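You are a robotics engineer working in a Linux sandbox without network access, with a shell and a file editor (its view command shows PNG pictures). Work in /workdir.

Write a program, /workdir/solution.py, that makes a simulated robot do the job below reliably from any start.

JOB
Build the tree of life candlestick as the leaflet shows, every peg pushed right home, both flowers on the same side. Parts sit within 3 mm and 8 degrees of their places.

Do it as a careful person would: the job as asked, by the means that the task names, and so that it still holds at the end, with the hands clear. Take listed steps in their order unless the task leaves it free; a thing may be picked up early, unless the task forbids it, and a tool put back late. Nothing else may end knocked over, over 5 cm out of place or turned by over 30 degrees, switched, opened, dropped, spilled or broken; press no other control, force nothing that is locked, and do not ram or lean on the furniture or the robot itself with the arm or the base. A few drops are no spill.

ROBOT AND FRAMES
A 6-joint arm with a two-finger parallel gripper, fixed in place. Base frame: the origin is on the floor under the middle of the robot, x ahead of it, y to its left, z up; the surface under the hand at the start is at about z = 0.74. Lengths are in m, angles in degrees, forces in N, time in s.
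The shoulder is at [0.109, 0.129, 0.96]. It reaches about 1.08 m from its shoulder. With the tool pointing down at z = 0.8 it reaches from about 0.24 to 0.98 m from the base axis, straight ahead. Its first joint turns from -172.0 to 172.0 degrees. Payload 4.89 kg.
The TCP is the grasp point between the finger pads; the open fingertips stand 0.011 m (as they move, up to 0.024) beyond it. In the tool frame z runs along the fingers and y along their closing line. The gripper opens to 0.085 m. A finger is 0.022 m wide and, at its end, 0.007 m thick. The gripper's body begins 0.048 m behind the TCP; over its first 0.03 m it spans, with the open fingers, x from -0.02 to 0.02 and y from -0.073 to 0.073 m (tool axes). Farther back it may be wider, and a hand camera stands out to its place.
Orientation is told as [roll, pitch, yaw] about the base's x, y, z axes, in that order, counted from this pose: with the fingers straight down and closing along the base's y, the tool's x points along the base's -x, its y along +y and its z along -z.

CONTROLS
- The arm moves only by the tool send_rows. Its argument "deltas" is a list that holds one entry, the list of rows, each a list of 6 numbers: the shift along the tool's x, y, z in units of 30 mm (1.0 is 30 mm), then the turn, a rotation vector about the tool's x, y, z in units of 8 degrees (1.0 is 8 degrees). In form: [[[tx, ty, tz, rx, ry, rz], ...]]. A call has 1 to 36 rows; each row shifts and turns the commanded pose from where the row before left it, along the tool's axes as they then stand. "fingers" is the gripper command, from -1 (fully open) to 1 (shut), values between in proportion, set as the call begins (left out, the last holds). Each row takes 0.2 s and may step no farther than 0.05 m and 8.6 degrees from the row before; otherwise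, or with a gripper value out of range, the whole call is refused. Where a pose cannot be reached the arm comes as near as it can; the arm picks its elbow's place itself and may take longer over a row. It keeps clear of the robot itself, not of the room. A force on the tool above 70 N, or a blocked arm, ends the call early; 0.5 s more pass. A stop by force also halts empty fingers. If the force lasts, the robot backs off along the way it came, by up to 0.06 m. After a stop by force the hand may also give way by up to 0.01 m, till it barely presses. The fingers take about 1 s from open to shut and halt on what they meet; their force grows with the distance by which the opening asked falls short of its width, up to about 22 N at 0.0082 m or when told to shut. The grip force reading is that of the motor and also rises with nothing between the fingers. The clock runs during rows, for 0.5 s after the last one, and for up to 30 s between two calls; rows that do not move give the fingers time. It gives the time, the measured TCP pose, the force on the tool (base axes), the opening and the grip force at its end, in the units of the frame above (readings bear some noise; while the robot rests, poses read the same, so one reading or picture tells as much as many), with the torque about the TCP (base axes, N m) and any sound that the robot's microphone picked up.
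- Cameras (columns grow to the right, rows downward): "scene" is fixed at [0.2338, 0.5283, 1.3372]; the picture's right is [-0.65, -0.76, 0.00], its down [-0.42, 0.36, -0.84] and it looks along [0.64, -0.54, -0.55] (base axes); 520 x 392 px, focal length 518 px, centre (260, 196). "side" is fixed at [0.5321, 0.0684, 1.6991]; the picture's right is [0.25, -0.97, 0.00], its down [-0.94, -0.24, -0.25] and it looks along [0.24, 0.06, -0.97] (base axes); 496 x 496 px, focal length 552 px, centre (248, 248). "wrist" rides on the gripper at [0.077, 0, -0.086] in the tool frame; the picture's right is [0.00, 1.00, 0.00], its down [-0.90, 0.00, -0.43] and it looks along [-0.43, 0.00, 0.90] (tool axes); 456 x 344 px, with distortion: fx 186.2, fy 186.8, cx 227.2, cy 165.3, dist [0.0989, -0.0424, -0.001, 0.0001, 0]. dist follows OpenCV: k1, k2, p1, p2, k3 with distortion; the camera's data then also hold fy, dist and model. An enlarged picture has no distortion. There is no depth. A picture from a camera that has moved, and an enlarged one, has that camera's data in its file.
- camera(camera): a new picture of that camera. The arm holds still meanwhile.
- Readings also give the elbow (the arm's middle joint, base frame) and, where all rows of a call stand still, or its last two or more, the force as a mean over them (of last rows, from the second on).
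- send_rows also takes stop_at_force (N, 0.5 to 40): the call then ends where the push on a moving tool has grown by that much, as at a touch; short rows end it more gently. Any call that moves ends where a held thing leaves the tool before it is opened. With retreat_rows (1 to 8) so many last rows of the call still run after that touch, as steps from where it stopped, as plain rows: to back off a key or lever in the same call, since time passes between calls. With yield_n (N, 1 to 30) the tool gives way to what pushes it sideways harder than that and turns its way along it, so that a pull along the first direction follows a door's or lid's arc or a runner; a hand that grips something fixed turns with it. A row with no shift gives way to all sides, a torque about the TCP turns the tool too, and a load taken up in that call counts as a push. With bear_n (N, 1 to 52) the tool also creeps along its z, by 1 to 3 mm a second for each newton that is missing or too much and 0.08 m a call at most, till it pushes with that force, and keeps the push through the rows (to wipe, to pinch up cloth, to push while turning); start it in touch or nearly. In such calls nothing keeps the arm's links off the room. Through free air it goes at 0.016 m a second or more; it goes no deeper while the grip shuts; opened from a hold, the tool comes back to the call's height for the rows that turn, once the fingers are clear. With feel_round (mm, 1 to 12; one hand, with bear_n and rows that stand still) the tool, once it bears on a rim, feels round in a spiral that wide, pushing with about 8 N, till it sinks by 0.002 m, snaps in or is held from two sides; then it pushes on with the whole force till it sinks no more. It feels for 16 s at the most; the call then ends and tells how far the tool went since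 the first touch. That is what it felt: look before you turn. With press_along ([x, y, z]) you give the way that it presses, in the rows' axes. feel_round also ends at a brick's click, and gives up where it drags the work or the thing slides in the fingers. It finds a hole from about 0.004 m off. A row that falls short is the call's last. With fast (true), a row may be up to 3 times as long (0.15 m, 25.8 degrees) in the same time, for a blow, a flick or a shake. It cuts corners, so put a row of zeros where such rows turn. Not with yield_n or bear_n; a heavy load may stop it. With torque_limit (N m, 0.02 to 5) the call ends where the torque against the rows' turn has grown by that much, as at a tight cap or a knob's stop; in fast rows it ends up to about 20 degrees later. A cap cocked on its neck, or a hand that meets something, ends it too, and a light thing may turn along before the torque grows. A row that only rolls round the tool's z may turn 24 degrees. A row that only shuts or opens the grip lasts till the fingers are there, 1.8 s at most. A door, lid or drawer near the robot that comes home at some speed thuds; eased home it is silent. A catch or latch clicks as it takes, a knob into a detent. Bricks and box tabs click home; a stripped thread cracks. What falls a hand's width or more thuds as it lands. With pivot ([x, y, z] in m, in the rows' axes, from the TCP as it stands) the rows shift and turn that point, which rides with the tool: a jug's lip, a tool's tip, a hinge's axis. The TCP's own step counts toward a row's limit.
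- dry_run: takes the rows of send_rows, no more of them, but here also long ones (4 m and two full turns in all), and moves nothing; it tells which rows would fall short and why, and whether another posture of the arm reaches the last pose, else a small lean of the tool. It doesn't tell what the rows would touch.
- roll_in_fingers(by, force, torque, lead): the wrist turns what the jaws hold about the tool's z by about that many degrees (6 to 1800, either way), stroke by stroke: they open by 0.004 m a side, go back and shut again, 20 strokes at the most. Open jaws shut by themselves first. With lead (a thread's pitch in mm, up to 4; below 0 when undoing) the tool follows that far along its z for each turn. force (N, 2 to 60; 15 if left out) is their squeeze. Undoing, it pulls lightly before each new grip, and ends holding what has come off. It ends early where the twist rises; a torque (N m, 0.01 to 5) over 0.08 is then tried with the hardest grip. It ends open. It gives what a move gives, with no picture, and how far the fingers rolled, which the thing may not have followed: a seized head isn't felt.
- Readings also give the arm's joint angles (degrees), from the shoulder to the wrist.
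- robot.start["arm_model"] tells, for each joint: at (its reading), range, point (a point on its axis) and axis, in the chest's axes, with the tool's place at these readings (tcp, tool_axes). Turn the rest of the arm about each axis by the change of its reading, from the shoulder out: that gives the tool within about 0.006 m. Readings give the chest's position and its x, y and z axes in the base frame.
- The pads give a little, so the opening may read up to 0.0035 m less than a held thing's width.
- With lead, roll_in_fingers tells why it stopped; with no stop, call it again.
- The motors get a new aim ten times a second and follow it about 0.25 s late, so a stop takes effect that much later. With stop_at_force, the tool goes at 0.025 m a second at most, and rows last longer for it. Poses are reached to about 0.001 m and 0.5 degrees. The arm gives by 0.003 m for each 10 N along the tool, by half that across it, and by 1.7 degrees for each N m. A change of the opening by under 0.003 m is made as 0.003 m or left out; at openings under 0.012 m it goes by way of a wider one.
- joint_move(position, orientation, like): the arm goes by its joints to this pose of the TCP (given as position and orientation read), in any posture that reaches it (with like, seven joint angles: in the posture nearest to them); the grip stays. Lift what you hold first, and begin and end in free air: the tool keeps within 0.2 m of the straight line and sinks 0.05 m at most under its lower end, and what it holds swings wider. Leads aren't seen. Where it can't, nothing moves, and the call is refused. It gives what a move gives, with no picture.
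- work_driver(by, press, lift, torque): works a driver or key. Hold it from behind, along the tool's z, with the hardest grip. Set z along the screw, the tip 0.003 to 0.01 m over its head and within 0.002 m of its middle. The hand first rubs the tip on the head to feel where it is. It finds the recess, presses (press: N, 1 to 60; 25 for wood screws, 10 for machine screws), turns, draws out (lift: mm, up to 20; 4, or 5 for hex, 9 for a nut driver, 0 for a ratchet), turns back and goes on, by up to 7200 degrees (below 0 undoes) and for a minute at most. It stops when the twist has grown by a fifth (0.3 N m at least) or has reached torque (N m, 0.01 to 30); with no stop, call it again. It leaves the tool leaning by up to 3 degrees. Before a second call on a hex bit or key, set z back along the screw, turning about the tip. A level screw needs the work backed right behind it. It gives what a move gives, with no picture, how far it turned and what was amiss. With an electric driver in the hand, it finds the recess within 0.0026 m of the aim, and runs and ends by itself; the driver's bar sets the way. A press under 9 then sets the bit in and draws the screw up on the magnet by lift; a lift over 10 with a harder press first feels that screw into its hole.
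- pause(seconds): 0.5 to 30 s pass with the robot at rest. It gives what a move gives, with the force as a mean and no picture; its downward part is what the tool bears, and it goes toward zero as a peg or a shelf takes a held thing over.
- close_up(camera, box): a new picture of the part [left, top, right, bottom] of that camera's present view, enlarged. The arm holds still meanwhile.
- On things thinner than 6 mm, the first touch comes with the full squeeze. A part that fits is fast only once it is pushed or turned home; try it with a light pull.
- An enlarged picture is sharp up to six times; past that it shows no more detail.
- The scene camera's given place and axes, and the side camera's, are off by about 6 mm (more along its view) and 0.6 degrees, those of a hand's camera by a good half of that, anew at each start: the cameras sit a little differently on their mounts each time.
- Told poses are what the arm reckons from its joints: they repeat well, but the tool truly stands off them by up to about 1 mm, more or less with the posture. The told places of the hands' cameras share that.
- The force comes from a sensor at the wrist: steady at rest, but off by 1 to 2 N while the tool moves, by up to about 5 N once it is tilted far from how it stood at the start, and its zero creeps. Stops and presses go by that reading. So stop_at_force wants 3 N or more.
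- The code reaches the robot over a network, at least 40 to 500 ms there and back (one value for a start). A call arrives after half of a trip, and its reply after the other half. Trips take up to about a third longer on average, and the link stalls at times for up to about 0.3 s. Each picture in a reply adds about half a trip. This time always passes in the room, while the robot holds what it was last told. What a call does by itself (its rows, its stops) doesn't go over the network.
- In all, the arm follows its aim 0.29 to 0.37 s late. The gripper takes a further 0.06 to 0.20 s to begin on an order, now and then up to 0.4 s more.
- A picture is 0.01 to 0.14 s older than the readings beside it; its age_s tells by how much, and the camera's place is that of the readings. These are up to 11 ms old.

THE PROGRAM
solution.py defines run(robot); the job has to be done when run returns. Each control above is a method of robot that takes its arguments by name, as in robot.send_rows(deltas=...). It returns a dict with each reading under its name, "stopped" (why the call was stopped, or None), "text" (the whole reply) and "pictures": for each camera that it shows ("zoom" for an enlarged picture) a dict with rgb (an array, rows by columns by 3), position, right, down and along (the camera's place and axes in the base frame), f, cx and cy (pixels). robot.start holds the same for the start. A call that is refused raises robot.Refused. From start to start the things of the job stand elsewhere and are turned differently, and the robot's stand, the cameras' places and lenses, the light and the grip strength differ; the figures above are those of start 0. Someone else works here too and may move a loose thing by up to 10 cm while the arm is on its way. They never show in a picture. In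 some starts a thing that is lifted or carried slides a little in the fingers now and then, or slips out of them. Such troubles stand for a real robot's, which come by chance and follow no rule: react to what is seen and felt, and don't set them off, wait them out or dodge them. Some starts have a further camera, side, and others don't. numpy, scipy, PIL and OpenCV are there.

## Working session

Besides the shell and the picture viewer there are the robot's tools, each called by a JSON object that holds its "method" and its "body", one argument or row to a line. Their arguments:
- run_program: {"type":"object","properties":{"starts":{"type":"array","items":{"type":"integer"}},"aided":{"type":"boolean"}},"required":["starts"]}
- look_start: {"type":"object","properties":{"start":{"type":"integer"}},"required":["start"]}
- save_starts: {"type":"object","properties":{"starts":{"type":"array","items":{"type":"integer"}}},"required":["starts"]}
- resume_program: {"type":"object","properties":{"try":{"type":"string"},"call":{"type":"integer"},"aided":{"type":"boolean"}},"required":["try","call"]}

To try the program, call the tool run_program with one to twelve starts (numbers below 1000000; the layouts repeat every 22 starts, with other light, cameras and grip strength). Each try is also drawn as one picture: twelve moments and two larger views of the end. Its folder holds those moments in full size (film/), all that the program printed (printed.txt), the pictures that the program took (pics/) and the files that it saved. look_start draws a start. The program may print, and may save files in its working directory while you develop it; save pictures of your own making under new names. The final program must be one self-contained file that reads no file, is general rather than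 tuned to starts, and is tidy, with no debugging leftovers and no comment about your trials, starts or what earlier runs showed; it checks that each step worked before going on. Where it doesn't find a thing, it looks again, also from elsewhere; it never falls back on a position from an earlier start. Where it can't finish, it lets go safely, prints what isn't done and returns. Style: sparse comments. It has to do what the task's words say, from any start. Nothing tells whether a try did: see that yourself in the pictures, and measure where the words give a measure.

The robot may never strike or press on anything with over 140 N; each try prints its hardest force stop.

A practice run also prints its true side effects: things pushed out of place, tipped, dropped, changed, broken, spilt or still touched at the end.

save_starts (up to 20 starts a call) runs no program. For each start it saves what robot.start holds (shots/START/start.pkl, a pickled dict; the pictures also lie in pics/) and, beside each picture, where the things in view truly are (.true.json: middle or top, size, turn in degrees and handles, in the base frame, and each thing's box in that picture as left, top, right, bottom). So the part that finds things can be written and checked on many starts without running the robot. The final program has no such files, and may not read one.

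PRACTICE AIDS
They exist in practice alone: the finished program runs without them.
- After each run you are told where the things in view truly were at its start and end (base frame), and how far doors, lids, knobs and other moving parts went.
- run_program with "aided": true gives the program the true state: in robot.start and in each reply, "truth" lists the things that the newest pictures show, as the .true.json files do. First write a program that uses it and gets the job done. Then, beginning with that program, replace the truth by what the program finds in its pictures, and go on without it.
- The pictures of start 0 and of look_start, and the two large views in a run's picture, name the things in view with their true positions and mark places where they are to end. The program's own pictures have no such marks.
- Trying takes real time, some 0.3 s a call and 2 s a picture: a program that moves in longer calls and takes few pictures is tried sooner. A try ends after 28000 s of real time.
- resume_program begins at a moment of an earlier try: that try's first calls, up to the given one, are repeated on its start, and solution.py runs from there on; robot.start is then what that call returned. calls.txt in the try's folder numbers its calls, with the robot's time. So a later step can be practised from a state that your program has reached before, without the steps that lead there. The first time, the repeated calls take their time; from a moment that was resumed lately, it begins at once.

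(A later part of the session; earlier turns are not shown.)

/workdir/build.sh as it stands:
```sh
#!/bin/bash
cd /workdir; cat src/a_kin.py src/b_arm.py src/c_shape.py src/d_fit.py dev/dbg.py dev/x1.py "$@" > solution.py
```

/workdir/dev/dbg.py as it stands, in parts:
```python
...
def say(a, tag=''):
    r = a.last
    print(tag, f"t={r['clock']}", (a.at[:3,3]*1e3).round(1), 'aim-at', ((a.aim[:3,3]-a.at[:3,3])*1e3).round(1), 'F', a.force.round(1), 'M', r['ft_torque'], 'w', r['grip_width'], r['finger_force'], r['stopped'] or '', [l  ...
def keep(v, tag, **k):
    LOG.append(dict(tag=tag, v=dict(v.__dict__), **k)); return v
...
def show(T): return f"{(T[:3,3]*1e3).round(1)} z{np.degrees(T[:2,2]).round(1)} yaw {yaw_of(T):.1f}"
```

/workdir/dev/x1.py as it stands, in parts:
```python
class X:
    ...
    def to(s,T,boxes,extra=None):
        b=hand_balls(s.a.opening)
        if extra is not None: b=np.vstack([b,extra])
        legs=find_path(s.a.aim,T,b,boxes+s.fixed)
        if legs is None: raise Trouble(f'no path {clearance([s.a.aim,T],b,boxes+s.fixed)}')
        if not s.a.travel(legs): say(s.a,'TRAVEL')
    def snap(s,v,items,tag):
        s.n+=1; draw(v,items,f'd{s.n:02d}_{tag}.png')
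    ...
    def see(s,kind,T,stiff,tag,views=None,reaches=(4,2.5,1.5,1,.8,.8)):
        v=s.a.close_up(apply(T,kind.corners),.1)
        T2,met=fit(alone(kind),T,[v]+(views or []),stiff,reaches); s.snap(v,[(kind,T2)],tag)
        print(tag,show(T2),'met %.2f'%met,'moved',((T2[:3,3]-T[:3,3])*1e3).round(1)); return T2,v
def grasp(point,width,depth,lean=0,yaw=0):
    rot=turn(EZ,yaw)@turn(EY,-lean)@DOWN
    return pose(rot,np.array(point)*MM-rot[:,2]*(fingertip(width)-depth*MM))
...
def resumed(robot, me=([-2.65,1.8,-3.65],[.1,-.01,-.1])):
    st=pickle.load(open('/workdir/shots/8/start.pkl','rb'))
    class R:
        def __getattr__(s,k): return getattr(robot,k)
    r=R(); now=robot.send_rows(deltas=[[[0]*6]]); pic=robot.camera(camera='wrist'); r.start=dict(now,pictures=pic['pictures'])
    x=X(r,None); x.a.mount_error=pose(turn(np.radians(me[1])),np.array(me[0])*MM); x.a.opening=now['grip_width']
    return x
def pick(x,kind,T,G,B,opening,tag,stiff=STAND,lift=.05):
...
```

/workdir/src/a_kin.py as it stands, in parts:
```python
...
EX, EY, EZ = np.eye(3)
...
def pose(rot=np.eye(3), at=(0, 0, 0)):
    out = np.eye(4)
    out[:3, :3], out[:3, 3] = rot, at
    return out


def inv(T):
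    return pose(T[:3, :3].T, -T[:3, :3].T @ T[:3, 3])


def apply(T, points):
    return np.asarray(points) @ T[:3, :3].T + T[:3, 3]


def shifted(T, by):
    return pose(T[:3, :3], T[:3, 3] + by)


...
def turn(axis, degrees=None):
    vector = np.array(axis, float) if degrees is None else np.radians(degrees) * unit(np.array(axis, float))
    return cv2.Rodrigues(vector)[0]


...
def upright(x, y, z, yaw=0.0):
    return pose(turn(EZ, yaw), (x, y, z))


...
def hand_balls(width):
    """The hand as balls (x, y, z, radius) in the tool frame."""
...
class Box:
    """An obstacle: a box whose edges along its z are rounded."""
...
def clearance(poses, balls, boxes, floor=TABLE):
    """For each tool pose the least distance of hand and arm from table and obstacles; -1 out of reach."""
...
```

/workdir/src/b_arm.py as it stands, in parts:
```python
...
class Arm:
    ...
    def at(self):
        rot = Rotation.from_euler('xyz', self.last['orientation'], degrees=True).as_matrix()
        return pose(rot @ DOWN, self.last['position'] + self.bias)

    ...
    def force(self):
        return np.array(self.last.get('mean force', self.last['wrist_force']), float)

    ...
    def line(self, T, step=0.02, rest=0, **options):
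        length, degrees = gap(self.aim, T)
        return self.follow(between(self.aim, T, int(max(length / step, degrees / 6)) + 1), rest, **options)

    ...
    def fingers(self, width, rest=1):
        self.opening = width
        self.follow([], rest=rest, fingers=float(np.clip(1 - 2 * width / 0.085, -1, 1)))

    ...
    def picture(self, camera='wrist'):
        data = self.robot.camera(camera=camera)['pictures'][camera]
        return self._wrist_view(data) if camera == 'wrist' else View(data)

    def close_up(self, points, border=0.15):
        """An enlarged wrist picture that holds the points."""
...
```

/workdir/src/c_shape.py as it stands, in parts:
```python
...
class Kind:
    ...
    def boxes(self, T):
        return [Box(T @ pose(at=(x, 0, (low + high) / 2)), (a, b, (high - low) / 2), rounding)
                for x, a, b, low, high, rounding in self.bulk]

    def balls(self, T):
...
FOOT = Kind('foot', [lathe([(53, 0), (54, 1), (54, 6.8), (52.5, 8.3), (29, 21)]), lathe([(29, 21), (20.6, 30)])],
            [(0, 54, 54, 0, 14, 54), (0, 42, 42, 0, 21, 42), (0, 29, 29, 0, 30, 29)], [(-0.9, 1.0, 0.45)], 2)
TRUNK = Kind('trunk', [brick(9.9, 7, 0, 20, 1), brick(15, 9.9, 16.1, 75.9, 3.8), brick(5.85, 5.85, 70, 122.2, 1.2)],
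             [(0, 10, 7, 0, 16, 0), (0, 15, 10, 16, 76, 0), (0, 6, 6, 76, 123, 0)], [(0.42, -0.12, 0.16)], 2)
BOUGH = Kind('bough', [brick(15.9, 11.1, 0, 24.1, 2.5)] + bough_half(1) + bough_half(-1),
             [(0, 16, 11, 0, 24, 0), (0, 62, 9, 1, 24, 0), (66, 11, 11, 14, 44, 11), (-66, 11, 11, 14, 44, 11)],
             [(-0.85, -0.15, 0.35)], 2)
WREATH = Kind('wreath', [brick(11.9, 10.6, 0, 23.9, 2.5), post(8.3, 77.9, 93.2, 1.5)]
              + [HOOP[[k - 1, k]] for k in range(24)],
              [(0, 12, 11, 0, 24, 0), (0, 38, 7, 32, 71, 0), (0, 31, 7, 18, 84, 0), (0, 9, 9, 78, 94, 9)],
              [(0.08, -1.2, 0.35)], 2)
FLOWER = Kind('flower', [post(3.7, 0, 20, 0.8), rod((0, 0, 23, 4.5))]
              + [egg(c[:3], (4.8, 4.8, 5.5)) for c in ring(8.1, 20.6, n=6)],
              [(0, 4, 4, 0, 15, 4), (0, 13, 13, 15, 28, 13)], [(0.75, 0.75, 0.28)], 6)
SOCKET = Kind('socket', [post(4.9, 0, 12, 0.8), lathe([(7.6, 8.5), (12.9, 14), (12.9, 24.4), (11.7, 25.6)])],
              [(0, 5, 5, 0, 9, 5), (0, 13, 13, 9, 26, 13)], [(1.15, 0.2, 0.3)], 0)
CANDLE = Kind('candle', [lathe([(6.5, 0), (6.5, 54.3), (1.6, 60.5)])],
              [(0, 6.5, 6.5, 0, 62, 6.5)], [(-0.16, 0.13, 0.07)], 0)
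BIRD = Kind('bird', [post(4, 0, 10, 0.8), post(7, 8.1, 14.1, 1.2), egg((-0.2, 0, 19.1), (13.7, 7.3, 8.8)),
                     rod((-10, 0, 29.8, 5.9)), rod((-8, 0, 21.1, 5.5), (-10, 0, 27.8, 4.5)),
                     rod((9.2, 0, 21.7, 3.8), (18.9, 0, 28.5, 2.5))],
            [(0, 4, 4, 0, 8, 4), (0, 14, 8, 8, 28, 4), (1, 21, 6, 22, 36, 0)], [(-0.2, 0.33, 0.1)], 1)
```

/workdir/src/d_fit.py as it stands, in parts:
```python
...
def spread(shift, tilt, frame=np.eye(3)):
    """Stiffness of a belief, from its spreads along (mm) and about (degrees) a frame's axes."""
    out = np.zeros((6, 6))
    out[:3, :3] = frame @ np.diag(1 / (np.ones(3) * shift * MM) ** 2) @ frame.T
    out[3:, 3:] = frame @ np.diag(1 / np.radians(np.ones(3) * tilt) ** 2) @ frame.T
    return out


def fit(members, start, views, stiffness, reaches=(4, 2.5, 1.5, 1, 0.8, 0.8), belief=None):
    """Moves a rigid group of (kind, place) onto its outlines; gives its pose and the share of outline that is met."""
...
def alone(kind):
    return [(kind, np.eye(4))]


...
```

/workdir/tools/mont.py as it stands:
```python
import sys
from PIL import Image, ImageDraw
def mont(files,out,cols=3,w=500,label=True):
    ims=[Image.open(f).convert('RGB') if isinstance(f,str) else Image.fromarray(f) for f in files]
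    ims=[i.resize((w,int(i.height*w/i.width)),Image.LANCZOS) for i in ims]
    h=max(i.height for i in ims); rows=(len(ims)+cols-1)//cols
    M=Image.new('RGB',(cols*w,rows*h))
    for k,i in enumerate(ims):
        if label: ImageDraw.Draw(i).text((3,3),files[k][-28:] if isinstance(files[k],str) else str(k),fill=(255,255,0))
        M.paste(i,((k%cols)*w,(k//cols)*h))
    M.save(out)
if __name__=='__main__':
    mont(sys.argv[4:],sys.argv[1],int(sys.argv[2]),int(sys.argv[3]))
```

View /workdir/view/a.png

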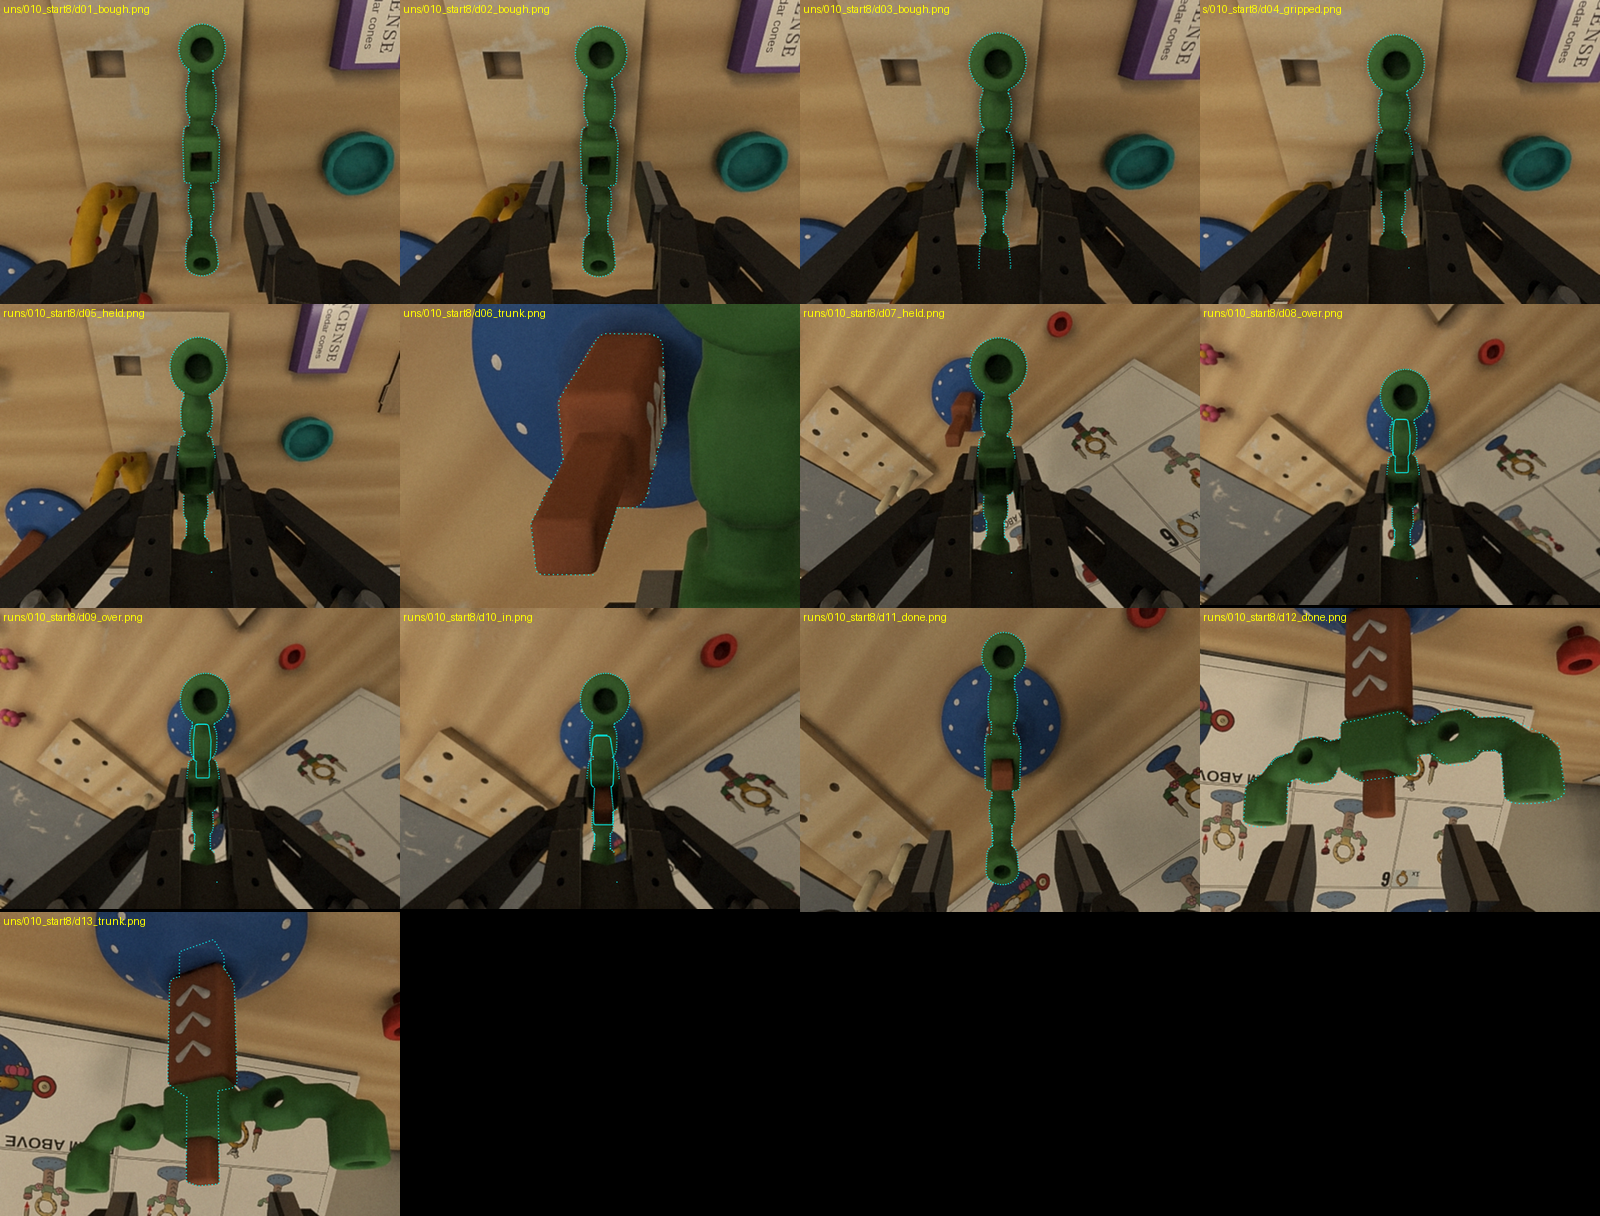

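```bash
cd /workdir && cat > dev/e3.py <<'EOF'
def run(robot):
    x=resumed(robot); a=x.a
    foot=upright(.8612,.0349,.74,-3.7); trunk=upright(.8617,.0355,.7527,-3.4); bough=upright(.8612,.0354,.8298,-3.4)
    wreath=upright(.684,.070,.762,45); fl=upright(.757,-.197,.74,145)
    tree=FOOT.boxes(foot)+TRUNK.boxes(trunk)+BOUGH.boxes(bough)
    B=tree+WREATH.boxes(wreath)+BIRD.boxes(upright(.7,-.096,.74,179))+SOCKET.boxes(upright(.707,-.224,.74))+FLOWER.boxes(upright(.828,-.232,.74))+CANDLE.boxes(upright(.983,-.07,.749))+CANDLE.boxes(upright(1.015,-.111,.749))+[Box(upright(.942,-.135,.749,-52),[.05,.095,.009])]
    seat=lambda b,out: b@pose(np.c_[EX,EZ,-EY],(-.0361,-.0086+.015-out,.0131))
    best=[]
    for lean in (-30,-20,-10,0):
      for yaw in range(0,360,60):
        G=grasp((0,0,21),.026,5,lean,yaw)
        for tw in range(0,360,30):
            S=seat(bough,0)@pose(turn(EZ,tw))
            c=clearance([fl@G],hand_balls(.042),B+x.fixed)[0]; c2=clearance([S@G,shifted(S@G,.04*S[:3,2])],hand_balls(.036),B+x.fixed).min()
            best.append((min(c,c2,.006)+.001*(S@G)[2,0]-1e-5*abs(lean+20),lean,yaw,tw,c,c2))
    best.sort(reverse=True); print(best[:3]); _,lean,yaw,tw,_,_=best[0]
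    G=grasp((0,0,21),.026,5,lean,yaw); W=pose(turn(EZ,tw))
    H=pick(x,FLOWER,fl,G,B+FLOWER.boxes(fl),.042,'flower')
    x.to(seat(bough,.035)@W@inv(H),B,FLOWER.balls(H))
    for out in (.022,.018,.018):
        bough,v=x.see(BOUGH,bough,spread((1,1,.5),(1,1,2)),'bough')
        T,v=x.see(FLOWER,v.tool@H,spread(.5,1.5),'held'); H=inv(v.tool)@T; print('rel',show(G@H),'in seat',show(inv(seat(bough,0)@W)@T))
        a.line(seat(bough,out)@W@inv(T)@a.aim,rest=3); say(a,'near')
    keep(a.picture('scene'),'scene')
    for k in range(8):
        a.line(shifted(a.aim,-.0025*seat(bough,0)[:3,2]),rest=3); say(a,'in')
        v=a.close_up(apply(bough,BOUGH.corners),0)
        b,m=fit(alone(BOUGH),bough,[v],spread((2,2,.5),(2,2,4))); T,m2=fit(alone(FLOWER),v.tool@H,[v],spread(.5,1.5))
        print('   bough',show(inv(bough)@b),m,'flower',show(inv(seat(b,0)@W)@T),m2); x.snap(v,[(BOUGH,b),(FLOWER,T)],'in')
    a.fingers(.036,rest=2); a.line(shifted(a.aim,.05*seat(bough,0)[:3,2]),step=.01)
    b,v=x.see(BOUGH,bough,spread((2,2,.5),(2,2,4)),'done');T,v=x.see(FLOWER,T,spread(2,4),'done'); print('flower',show(inv(seat(b,0)@W)@T))
EOF
./build.sh dev/e3.py
```

```text
(no output)
```

{"method": "resume_program", "body": {
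  "try": "010_start8",
  "call": 100
}}

```text
start 8: the program ran to its end; ended at 223 s after 44 calls; force stops 0; side effects: none; picture: runs/011_start8/film.png
truly, at the start (base frame, m): candlestick foot middle [0.862, 0.034, 0.755], turned -4.0 degrees; clay trunk middle [0.787, -0.132, 0.802], turned 59.0 degrees; clay bough middle [0.614, 0.088, 0.784], turned 40.0 degrees; clay wreath middle [0.683, 0.071, 0.809], turned 40.0 degrees; clay bird middle [0.7, -0.096, 0.758], turned 179.0 degrees; candle socket middle [0.776, 0.149, 0.753], turned -10.0 degrees; candle middle [0.983, -0.07, 0.78], turned -52.0 degrees; clay flower middle [0.757, -0.197, 0.754], turned 145.0 degrees; candle socket middle [0.707, -0.224, 0.753], turned 66.0 degrees; candle middle [1.015, -0.111, 0.78], turned -52.0 degrees; clay flower middle [0.828, -0.232, 0.754], turned -112.0 degrees; pegged painting block middle [0.633, 0.065, 0.756], turned -50.0 degrees; incense packet middle [0.477, 0.117, 0.749], turned 41.0 degrees; clay ash dish middle [0.552, 0.191, 0.748], turned -45.0 degrees; brown mailer right inner wall middle [0.427, 0.216, 0.741], turned to 0.0 degrees (shut 90.0, open 0.0); brown mailer right wall top middle [0.403, 0.241, 0.741], turned to 0.0 degrees (shut 90.0, open 0.0)
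truly, at the end (base frame, m): candlestick foot middle [0.862, 0.035, 0.755], turned -5.0 degrees; clay trunk middle [0.862, 0.036, 0.814], turned -5.0 degrees; clay bough middle [0.862, 0.036, 0.852], turned -10.0 degrees; clay wreath middle [0.684, 0.07, 0.809], turned 45.0 degrees; clay bird middle [0.7, -0.096, 0.758], turned 179.0 degrees; candle socket middle [0.776, 0.149, 0.753], turned -10.0 degrees; candle middle [0.983, -0.07, 0.78], turned -52.0 degrees; clay flower middle [0.824, 0.028, 0.843], turned 171.0 degrees; candle socket middle [0.707, -0.224, 0.753], turned 66.0 degrees; candle middle [1.015, -0.111, 0.78], turned -52.0 degrees; clay flower middle [0.828, -0.232, 0.754], turned -112.0 degrees; drilled painting block middle [0.942, -0.135, 0.749], turned -52.0 degrees; pegged painting block middle [0.633, 0.065, 0.756], turned -50.0 degrees; candlestick leaflet middle [1.03, 0.16, 0.873], turned -49.0 degrees; clay ash dish middle [0.552, 0.191, 0.748], turned -45.0 degrees; incense packet middle [0.477, 0.117, 0.749], turned 41.0 degrees
truly, parts that move: brown mailer right inner wall turns from 90 (shut) to 0 (open) degrees: 0 at the start, 0 to 0 on the way, 0 at the end; brown mailer right wall top turns from 90 (shut) to 0 (open) degrees: 0 at the start, 0 to 0 on the way, 0 at the end
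.6 22.3] z[ 0.1 -0.1] yaw -0.4
near t=195.2 [823.2 -13.9 844.9] aim-at [0.2 1.1 0.4] F [0.7 6.2 2.1] M [-0.4, 0.06, 0.15] w 0.0258 23.7  
bough [861.1  34.9 830.4] z[-0.4  0.1] yaw -4.6 met 0.71 moved [ 0.2 -0.1  0. ]
held [824.3  26.2 843.8] z[ -4.8 -57.1] yaw 174.8 met 0.98 moved [ 0.1  0.1 -0.2]
rel [-0.4  0.8 -0.2] z[ 1.  -2.6] yaw -0.3 in seat [ 0.1 -0.6 18. ] z[ 0.5 -0.5] yaw -0.1
near t=198.2 [824.3 -13.  844. ] aim-at [-0.9  0.2  0.3] F [0.6 6.3 2.3] M [-0.34, 0.05, 0.1] w 0.0258 23.6  
in t=200.6 [824.2 -11.1 844.2] aim-at [-0.6  0.8  0.1] F [0.5 5.8 2.1] M [-0.36, 0.05, 0.1] w 0.0258 23.6  
   bough [ 0.2  0.2 -0. ] z[-0.3 -0.1] yaw -1.9 0.7142857142857143 flower [-0.5 -0.2 16.6] z[-1.8 -2. ] yaw -0.5 1.0
in t=203.0 [824.3  -8.2 843.8] aim-at [-0.6  0.5  0.5] F [0.5 6.  2.1] M [-0.29, 0.05, 0.1] w 0.0258 23.8  
   bough [-0.3  1.1  0.1] z[-0.2  0.1] yaw -5.1 0.7142857142857143 flower [-1.1 -0.2 16.3] z[-4.5 -3.8] yaw -0.9 1.0
in t=205.4 [824.2  -6.6 843.8] aim-at [-0.2  1.4  0.5] F [0.3 6.  2.3] M [-0.38, 0.03, 0.1] w 0.0258 24.5  
   bough [-0.6  0.9  0.2] z[0.1 0.5] yaw -6.4 0.7327586206896551 flower [-1.2 -0.4 15.5] z[-6.  -3.8] yaw -0.3 0.9923076923076923
in t=207.9 [825.1  -3.7 844.3] aim-at [-1.   0.9 -0.1] F [-0.4  5.2  3. ] M [-0.39, 0.04, 0.06] w 0.0258 23.7  
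   bough [-0.2  2.3  0.1] z[0.6 0.1] yaw -8.8 0.7130434782608696 flower [-1.6 -0.2 14.9] z[-7.7 -5.3] yaw 0.1 1.0
in t=210.3 [824.9  -0.7 843.8] aim-at [-0.6  0.4  0.5] F [0.6 6.  1.8] M [-0.34, 0.06, 0.11] w 0.0258 23.9  
   bough [0.1 2.3 0. ] z[0.6 0.1] yaw -8.1 0.6814159292035398 flower [-0.9  0.7 12.3] z[-7.  -5.1] yaw 0.3 0.9847328244274809
in t=212.8 [824.9   1.5 843.6] aim-at [-0.3  0.7  0.7] F [0.8 5.8 1.4] M [-0.32, 0.05, 0.08] w 0.0258 23.3  
   bough [-0.1  2.4  0. ] z[0.8 0.2] yaw -8.2 0.7280701754385965 flower [-0.7  1.1  9.7] z[-7. -5.] yaw 0.6 1.0
in t=215.3 [825.3   3.7 843.4] aim-at [-0.5  1.   0.8] F [0.7 5.8 1.6] M [-0.36, 0.05, 0.08] w 0.0258 23.8  
   bough [0.  2.3 0. ] z[0.8 0.3] yaw -8.1 0.7117117117117117 flower [-0.4  1.2  7.8] z[-7.2 -4.6] yaw 0.6 1.0
in t=217.7 [825.7   6.4 843.7] aim-at [-0.7  0.8  0.6] F [0.4 5.  2.1] M [-0.36, 0.05, 0.15] w 0.0258 24.0  
   bough [-0.2  3.1  0. ] z[0.9 0.2] yaw -9.8 0.7 flower [-0.3  1.2  6.8] z[-8.5 -5.6] yaw 0.4 1.0
done [861.4  36.5 830.4] z[-0.5  0.4] yaw -9.3 met 0.73 moved [0.3 1.6 0. ]
done [824.7  40.8 840.4] z[ -9.7 -56.5] yaw 170.4 met 1.00 moved [-1.3 -5.9 -2.3]
flower [-0.7  2.8  8.1] z[0.1 0.9] yaw 13.4
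```

```bash
cd /workdir && head -16 runs/011_start8/printed.txt; python3 tools/mont.py view/a.png 4 400 runs/011_start8/d0[1-7]*.png runs/011_start8/d1[1-3]*.png runs/011_start8/d1[5-9]*.png runs/011_start8/d2*.png; cat runs/011_start8/calls.txt | tail -24 | tr '\n' ';'
```

```text
[(np.float64(-0.00042575519764143625), -10, 240, 150, np.float64(0.01606597628359585), np.float64(0.00016664867885887637)), (np.float64(-0.0004257551976414366), -10, 120, 270, np.float64(0.013414763356410814), np.float64(0.00016664867885887637)), (np.float64(-0.0004257551976414366), -10, 60, 330, np.float64(0.01606597628359585), np.float64(0.00016664867885887637))]
flower [ 756.5 -196.3  740.1] z[0. 0.] yaw 145.4 met 1.00 moved [-0.5  0.7  0.1]
flower [ 756.5 -196.1  740.1] z[0. 0.] yaw 145.5 met 1.00 moved [-0.   0.2  0.1]
flower [ 756.1 -196.3  740.1] z[0. 0.] yaw 145.3 met 1.00 moved [-0.5 -0.2 -0. ]
rel [ 0.7 -0.5  0.1] z[0.  0.2] yaw 0.1
grip t=179.9 [ 759.5 -195.5  779.8] aim-at [-1.3 -0.2  0.2] F [ 0.4  0.4 -0.1] M [-0.1, 0.16, 0.02] w 0.0258 24.0  
gripped [ 756.2 -197.2  740. ] z[0.6 0.6] yaw 145.3 met 1.00 moved [ 0.1 -0.9 -0. ]
rel [0.1 0.1 0.1] z[-0.1 -0.5] yaw 0.1
lift t=183.3 [ 759.1 -195.2  829.6] aim-at [-0.9 -0.5  0.4] F [ 0.3  0.3 -0.6] M [0.01, 0.14, -0.03] w 0.0258 23.5  
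held [ 756.  -196.7  790.2] z[1.1 1.5] yaw 145.2 met 1.00 moved [0.3 0.1 0.2]
rel [0.1 0.6 0.2] z[-0.  -1.6] yaw -0.1
bough [861.   35.1 830.3] z[-0.1  0.1] yaw -4.3 met 0.74 moved [-0.2 -0.3  0.5]
held [824.4   8.6 842.1] z[ -3.4 -57.2] yaw 176.4 met 0.94 moved [ 0.1  0.2 -0.2]
rel [-0.   0.6  0. ] z[ 0.3 -1.9] yaw -0.0 in seat [-2.1  0.2 35.7] z[-0.7 -0.7] yaw -0.0
near t=192.2 [822.5 -18.  843.9] aim-at [-0.1  1.   1.1] F [0.6 6.1 1.9] M [-0.38, 0.05, 0.04] w 0.0258 24.1  
bough [860.9  35.  830.4] z[-0.3  0.1] yaw -4.6 met 0.72 moved [-0.  -0.1  0.1]
121 195.5 s close_up;122 196.1 s close_up;123 198.2 s send_rows;124 198.6 s camera;125 200.6 s send_rows;126 200.9 s close_up;127 203.0 s send_rows;128 203.3 s close_up;129 205.4 s send_rows;130 205.8 s close_up;131 207.9 s send_rows;132 208.3 s close_up;133 210.3 s send_rows;134 210.7 s close_up;135 212.8 s send_rows;136 213.2 s close_up;137 215.3 s send_rows;138 215.6 s close_up;139 217.7 s send_rows;140 218.1 s close_up;141 219.9 s send_rows;142 222.2 s send_rows;143 222.6 s close_up;144 223.1 s close_up;
```

View /workdir/view/a.png

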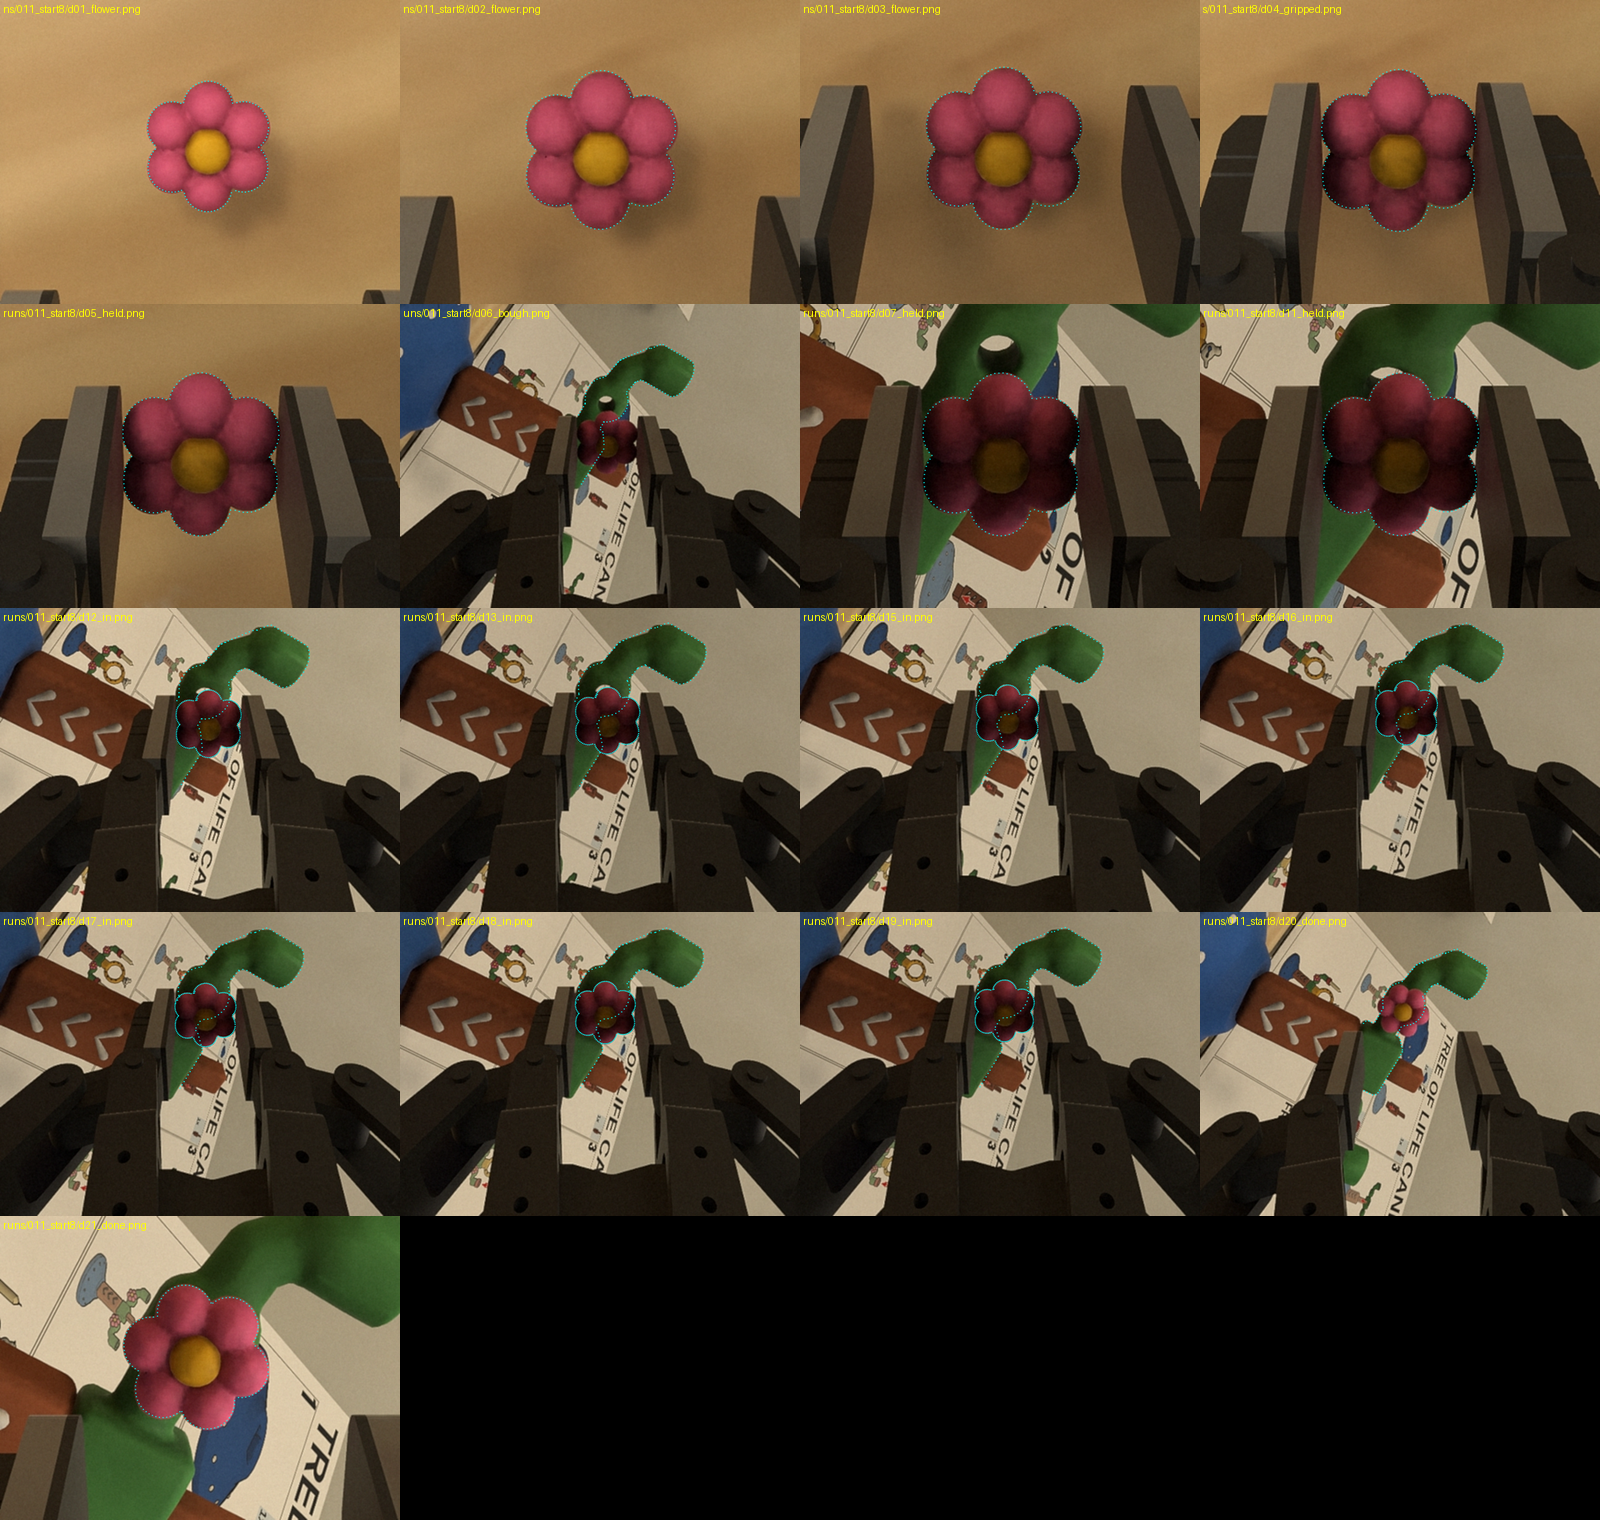

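```bash
cd /workdir && cat >> dev/x1.py <<'EOF'
def place(x,kind,H,G,goal,depth,B,opening,tag,off=(0,0,0),fmax=3):
    a=x.a
    x.to(shifted(goal@inv(H),(depth+.012)*EZ),B,kind.balls(H))
    for k in range(2):
        T,v=x.see(kind,a.at@H,spread(.5,1.5),'held'); H=inv(v.tool)@T; print('rel',show(G@H),'in goal',show(inv(goal)@T))
        a.line(shifted(goal,(depth+.003)*EZ+off)@inv(T)@a.aim,rest=3); say(a,'over')
    f0=a.force[2]
    for k in range(30):
        a.line(shifted(a.aim,-.0015*EZ),rest=3); print('   ',((inv(goal)@a.at@H)[:3,3]*1e3).round(1),a.force.round(1),a.last['text'].split('\n')[-1][:60] if 'sound' in a.last['text'] else '')
        if a.force[2]-f0>fmax: break
    T,v=x.see(kind,a.at@H,spread(.5,1.5),'in'); print('in goal',show(inv(goal)@T))
    a.line(shifted(a.aim,.0015*EZ),rest=3)
    a.fingers(opening,rest=2); a.line(shifted(a.aim,-.05*a.aim[:3,2]),step=.01); T,v=x.see(kind,T,spread(1,2),'done'); print('in goal',show(inv(goal)@T))
    return T
EOF
cat > dev/e4.py <<'EOF'
def run(robot):
    x=resumed(robot); a=x.a
    foot=upright(.8612,.0355,.74,-4.5); trunk=upright(.8617,.036,.7527,-5); bough=upright(.8614,.0362,.830,-9.5)
    wreath=upright(.684,.070,.762,45); bird=upright(.7,-.096,.74,179); so=upright(.707,-.224,.74); ca=upright(.983,-.07,.749)
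    tree=FOOT.boxes(foot)+TRUNK.boxes(trunk)+BOUGH.boxes(bough)
    B=tree+WREATH.boxes(wreath)+BIRD.boxes(bird)+SOCKET.boxes(so)+FLOWER.boxes(upright(.828,-.232,.74))+CANDLE.boxes(ca)+CANDLE.boxes(upright(1.015,-.111,.749))+[Box(upright(.942,-.135,.749,-52),[.05,.095,.009])]
    a.fingers(.052)
    want=upright(.8614,.036,.83,-4.5)
    P=want@grasp((-36.1,-6.5,13.1),.03,8)
    x.to(shifted(P,.05*EZ),B); b,v=x.see(BOUGH,bough,spread((2,2,.5),(2,2,4)),'b')
    a.line(P,step=.01,rest=1); x.snap(a.picture(),[],'pre')
    for w in (.044,.040,.037,.034,.031,0):
        a.fingers(w,rest=3); say(a,'pinch'); 
    b,v=x.see(BOUGH,want,spread((2,2,.5),(2,2,4)),'b')
    a.fingers(.04,rest=3); a.line(shifted(P,.06*EZ),step=.01);b,v=x.see(BOUGH,want,spread((2,2,.5),(2,2,4)),'b')
    fl,v=x.see(FLOWER,b@pose(np.c_[EX,EZ,-EY],(-.0361,.0064,.0131)),spread(2,(3,30,3)),'fl'); print('flower in bough',show(inv(b)@fl))
    G=grasp((0,0,84),.017,6)
    H=pick(x,WREATH,wreath,G,B,.034,'wreath',spread((10,10,2),(.3,.3,10)))
    B=[q for q in B if np.linalg.norm(q.T[:2,3]-wreath[:2,3])>.01]
    w=place(x,WREATH,H,G,b@pose(at=(0,0,.024)),.022,B,.034,'wreath')
    B+=WREATH.boxes(w)
    b,v=x.see(BOUGH,b,spread((2,2,.5),(2,2,4)),'b')
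    G=grasp((0,0,19),.026,5,10)
    H=pick(x,SOCKET,so,G,B,.042,'socket')
    s=place(x,SOCKET,H,G,b@pose(at=(-.0659,0,.0347)),.009,B,.04,'socket',fmax=1.5)
    B+=SOCKET.boxes(s)
    G=grasp((0,0,45),.013,6,20)
    H=pick(x,CANDLE,ca,G,B,.03,'candle',spread((10,10,1),(1,1,1)))
    c=place(x,CANDLE,H,G,s@pose(at=(0,0,.014)),.012,B,.03,'candle',fmax=1.5)
    B+=CANDLE.boxes(c)
    G=grasp((0,0,20),.016,5,10,180)
    H=pick(x,BIRD,bird,G,B,.034,'bird')
    c=place(x,BIRD,H,G,w@pose(turn(EZ,180),at=(0,0,.0855)),.009,B,.03,'bird')
    keep(a.picture('scene'),'s')
EOF
./build.sh dev/e4.py
```

```text
(no output)
```

{"method": "resume_program", "body": {
  "try": "011_start8",
  "call": 144
}}

```text
start 8: the program ran to its end; ended at 598 s after 213 calls; force stops 0; side effects: none; picture: runs/012_start8/film.png
truly, at the start (base frame, m): candlestick foot middle [0.862, 0.034, 0.755], turned -4.0 degrees; clay trunk middle [0.787, -0.132, 0.802], turned 59.0 degrees; clay bough middle [0.614, 0.088, 0.784], turned 40.0 degrees; clay wreath middle [0.683, 0.071, 0.809], turned 40.0 degrees; clay bird middle [0.7, -0.096, 0.758], turned 179.0 degrees; candle socket middle [0.776, 0.149, 0.753], turned -10.0 degrees; candle middle [0.983, -0.07, 0.78], turned -52.0 degrees; clay flower middle [0.757, -0.197, 0.754], turned 145.0 degrees; candle socket middle [0.707, -0.224, 0.753], turned 66.0 degrees; candle middle [1.015, -0.111, 0.78], turned -52.0 degrees; clay flower middle [0.828, -0.232, 0.754], turned -112.0 degrees; pegged painting block middle [0.633, 0.065, 0.756], turned -50.0 degrees; incense packet middle [0.477, 0.117, 0.749], turned 41.0 degrees; clay ash dish middle [0.552, 0.191, 0.748], turned -45.0 degrees; brown mailer right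 inner wall middle [0.427, 0.216, 0.741], turned to 0.0 degrees (shut 90.0, open 0.0); brown mailer right wall top middle [0.403, 0.241, 0.741], turned to 0.0 degrees (shut 90.0, open 0.0)
truly, at the end (base frame, m): candlestick foot middle [0.868, 0.056, 0.755], turned -23.0 degrees; clay trunk middle [0.868, 0.056, 0.814], turned -24.0 degrees; clay bough middle [0.868, 0.056, 0.852], turned -29.0 degrees; clay wreath middle [0.855, -0.121, 0.761], turned 105.0 degrees; clay bird middle [0.792, -0.143, 0.748], turned -74.0 degrees; candle socket middle [0.776, 0.149, 0.753], turned -10.0 degrees; candle middle [0.797, 0.044, 0.771], turned -27.0 degrees; clay flower middle [0.832, 0.067, 0.843], turned 149.0 degrees; candle socket middle [0.75, -0.157, 0.751], turned 113.0 degrees; candle middle [1.015, -0.111, 0.78], turned -52.0 degrees; clay flower middle [0.828, -0.232, 0.754], turned -112.0 degrees; candlestick leaflet middle [1.03, 0.16, 0.873], turned -49.0 degrees; drilled painting block middle [0.942, -0.135, 0.749], turned -52.0 degrees; pegged painting block middle [0.633, 0.065, 0.756], turned -50.0 degrees; clay ash dish middle [0.552, 0.191, 0.748], turned -45.0 degrees
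truly, parts that move: brown mailer right inner wall turns from 90 (shut) to 0 (open) degrees: 0 at the start, 0 to 0 on the way, 0 at the end; brown mailer right wall top turns from 90 (shut) to 0 (open) degrees: 0 at the start, 0 to 0 on the way, 0 at the end
 t=521.6 [697.1 -94.9 778.6] aim-at [-1.8 -1.7 -0.9] F [-0.8 -0.4  0.5] M [0.03, -0.18, 0.0] w 0.016 23.6  
gripped [700.1 -95.1 740. ] z[ 1.  -0.1] yaw 178.0 met 0.85 moved [-0.   0.3 -0. ]
rel [0.5 0.  0.4] z[-1.1 -0. ] yaw -0.8
lift t=525.1 [697.2 -95.  828.9] aim-at [-1.9 -1.6 -1.2] F [-0.9 -0.1  0.1] M [0.0, -0.07, -0.03] w 0.016 23.7  
held [700.  -95.1 790.2] z[ 1.6 -0.4] yaw 178.3 met 0.93 moved [-0.  -0.   0.1]
rel [ 0.6 -0.1  0.4] z[-1.7  0.2] yaw -0.4
held [861.7  37.4 960.4] z[ 0.2 -0.7] yaw 170.8 met 0.88 moved [-0.1  0.   0.1]
rel [ 0.7 -0.2  0.4] z[-1.9  0.2] yaw -0.7 in goal [-0.9 -2.4 22.2] z[-0.2  0.3] yaw -0.2
over t=532.1 [857.   35.1 989. ] aim-at [-1.6 -1.3 -1.3] F [-0.6 -0.2  0.6] M [0.01, -0.07, 0.01] w 0.016 23.7  
held [860.6  34.8 950.3] z[ 0.3 -0.2] yaw 171.4 met 0.89 moved [-0.   0.2  0. ]
rel [ 0.9 -0.   0.5] z[-2.   0.2] yaw -0.1 in goal [-0.2  0.4 12.1] z[-0.2 -0.2] yaw 0.3
over t=534.5 [856.9  36.3 989. ] aim-at [-1.8 -2.1 -1.4] F [-0.6 -0.2  0.7] M [0.0, -0.03, 0.01] w 0.016 23.8  
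    [-0.1 -0.6 10.2] [-0.7 -0.2  0.6] 
    [-0.  -0.5  9.6] [-0.9 -0.2  0.5] 
    [-0.  -0.5  7.4] [-0.7 -0.2  0.6] 
    [-0.1 -0.6  6.2] [-0.6 -0.2  0.5] 
    [-0.2 -0.5  4.2] [-0.8 -0.   0.7] 
    [-0.2 -0.4  3.2] [-0.9 -0.   0.6] 
    [-0.1 -0.6  1.3] [-0.8 -0.2  0.6] 
    [-0.3 -0.5 -0. ] [-0.9 -0.2  0.6] 
    [-0.2 -0.8 -2. ] [-0.8 -0.1  0.5] 
    [-0.4 -0.5 -3.1] [-0.9 -0.1  0.3] 
    [-0.3  0.2 -4.7] [-0.7  0.   0.5] 
    [-0.1  0.2 -6.4] [-0.9  0.1  0.5] 
    [-0.2  0.2 -8. ] [-0.9 -0.   0.5] 
    [-0.2  0.1 -9.6] [-0.8  0.   0.6] 
    [ -0.1   0.1 -10.6] [-0.8  0.   0.5] 
    [ -0.2   0.2 -12.6] [-0.9 -0.2  0.4] 
    [ -0.2   0.2 -13.8] [-1.  -0.2  0.4] 
    [ -0.2   0.  -15.6] [-0.9 -0.2  0.3] 
    [ -0.2   0.2 -16.7] [-0.7 -0.2  0.4] 
    [ -0.3  -0.1 -18.6] [-0.9 -0.4  0.5] 
    [ -0.3   0.1 -19.8] [-1.  -0.2  0.3] 
    [ -0.4   0.  -21.7] [-0.8 -0.1  0.4] 
    [ -0.1  -0.1 -22.7] [-0.6 -0.   0.5] 
    [ -0.5  -0.1 -25. ] [-0.7 -0.2  0.4] 
    [ -0.1  -0.1 -25.6] [-0.8 -0.2  0.5] 
    [ -0.1   0.  -28.2] [-0.9  0.1  0.5] 
    [  0.    0.1 -28.7] [-0.8 -0.   0.4] 
    [ -0.2   0.  -31. ] [-0.8  0.   0.3] 
    [ -0.2  -0.1 -32.1] [-0.5  0.   0.3] 
    [ -0.2  -0.  -34.3] [-0.5 -0.2  0.5] 
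in [860.9  35.8 904.1] z[-0.2 -0.1] yaw 171.0 met 0.93 moved [0.3 0.1 0.2]
in goal [ -0.4  -0.2 -34.1] z[ 0.3 -0.2] yaw -0.1
done [861.4  36.5 904.5] z[-0.3  0.1] yaw 171.5 met 0.05 moved [0.5 0.8 0.3]
in goal [ -0.7  -1.1 -33.8] z[ 0.4 -0.4] yaw 0.4
```

```bash
cd /workdir && head -42 runs/012_start8/printed.txt | cut -c1-170; python3 tools/mont.py view/a.png 4 400 runs/012_start8/d0*.png runs/012_start8/d1[0-2]*.png
```

```text
b [861.5  38.1 830. ] z[-0.  -0.6] yaw -11.4 met 0.14 moved [0.1 1.9 0. ]
pinch t=242.7 [825.6  34.1 862.9] aim-at [-0.7 -1.8 -4.1] F [-1.4  2.3  5.4] M [0.06, -0.08, 0.04] w 0.049 1.7  
pinch t=249.2 [825.2  34.1 862.1] aim-at [-0.3 -1.8 -3.3] F [-0.1  1.8  5.1] M [0.06, -0.05, 0.03] w 0.0456 1.8  
pinch t=251.9 [825.6  33.7 862.5] aim-at [-0.7 -1.4 -3.7] F [-1.   1.5  4.5] M [-0.04, -0.06, 0.0] w 0.0415 1.5  
pinch t=254.6 [825.6  33.6 862.9] aim-at [-0.7 -1.3 -4.1] F [-1.5  1.1  5.3] M [0.03, -0.07, 0.0] w 0.0384 0.5  
pinch t=257.3 [825.8  34.1 863. ] aim-at [-0.9 -1.8 -4.2] F [-1.1  0.7  5.6] M [0.0, -0.01, 0.0] w 0.0357 0.8  
pinch t=259.3 [825.3  33.7 864.3] aim-at [-0.4 -1.4 -5.5] F [-1.8  1.5  8.3] M [0.0, -0.02, -0.02] w 0.0296 14.3  
b [861.9  34.  830. ] z[-0.2 -0.2] yaw -6.2 met 0.11 moved [ 0.5 -2.   0. ]
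b [860.5  35.3 830. ] z[ 0.5 -0.2] yaw -8.8 met 0.20 moved [-0.9 -0.7 -0. ]
fl [825.9  47.1 843.4] z[ -8.7 -56.6] yaw -8.8 met 0.00 moved [0. 0. 0.]
flower in bough [-36.1   6.4  13.1] z[ -0.  -57.3] yaw 0.0
wreath [683.1  70.3 761.3] z[-0.  0.] yaw 45.5 met 0.95 moved [-0.9  0.3 -0.7]
wreath [683.1  70.4 761.1] z[0.  0.1] yaw 45.5 met 0.94 moved [ 0.   0.1 -0.2]
wreath [683.5  70.7 759.5] z[-0.1  0.1] yaw 45.6 met 0.81 moved [ 0.4  0.3 -1.7]
rel [ 0.  -0.5 -2.3] z[0.2 0.1] yaw 0.2
grip t=278.3 [683.1  70.8 864.3] aim-at [-0.5 -1.  -2.2] F [-0.2  0.2  0. ] M [-0.01, 0.0, 0.01] w 0.0167 23.9  
gripped [682.3  69.6 759.5] z[0.8 1.7] yaw 45.5 met 0.88 moved [-1.3 -1.1  0.1]
rel [-1.6 -0.6 -2. ] z[1.9 0.6] yaw -0.4
lift t=281.9 [683.2  71.1 913.3] aim-at [-0.6 -1.3 -1.2] F [-0.2  0.2 -0.4] M [0.02, -0.03, -0.02] w 0.0167 23.8  
held [682.2  68.9 808.7] z[1.5 2.3] yaw 45.5 met 0.85 moved [-0.3 -0.8 -0.1]
rel [-2.4 -0.6 -2.2] z[2.8 0.5] yaw -0.3
held [861.2  36.7 888.7] z[ 0.8 -0.1] yaw -8.7 met 0.91 moved [0.3 0.1 0. ]
rel [-2.6 -0.6 -2.2] z[3.1 0.6] yaw -0.4 in goal [ 0.   1.6 34.8] z[0.3 0.1] yaw 0.1
over t=289.0 [858.3  34.7 983.9] aim-at [-0.7 -1.3 -1.1] F [-0.2  0.2 -0.4] M [-0.02, -0.04, -0.01] w 0.0167 23.9  
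held [860.8  34.8 879.1] z[ 0.3 -0.3] yaw -9.0 met 0.91 moved [ 0.  -0.1 -0.1]
rel [-2.6 -0.6 -2.5] z[3.2 0.5] yaw -0.8 in goal [-0.  -0.3 25.2] z[-0.1 -0.1] yaw -0.3
over t=291.4 [858.2  34.5 984. ] aim-at [-0.5 -0.6 -1.4] F [-0.3  0.3 -0.3] M [-0.09, -0.06, -0.01] w 0.0167 23.7  
    [-0.4  0.1 23.3] [-0.3  0.  -0.4] 
    [-0.4  0.1 22.2] [-0.4  0.  -0.5] 
    [-0.3  0.2 20.7] [-0.4  0.2 -0.3] 
    [-0.2  0.1 19.4] [-0.4  0.2 -0.4] 
    [-0.1  0.1 17.3] [-0.4  0.4 -0.3] 
    [-0.4  0.3 16.1] [-0.5  0.2 -0.3] 
    [ 0.1  0.1 15.1] [-0.2  0.  -0.3] 
    [-0.1  0.3 12.7] [-0.2  0.2 -0.4] 
    [-0.2  0.2 11.7] [-0.1  0.  -0.4] 
    [-0.1  0.1 10.5] [-0.2  0.  -0.3] 
    [-0.2  0.2  8.2] [-0.3  0.  -0.4] 
    [-1.2  0.   7.1] [-0.3 -0.1 -0.2] 
    [-1.3  0.1  5.8] [-0.2 -0.1 -0.2] 
    [-1.1 -0.   3.8] [-0.2 -0.2 -0.1] 
    [-1.  -0.   2.7] [-0.3  0.  -0. ] 
```

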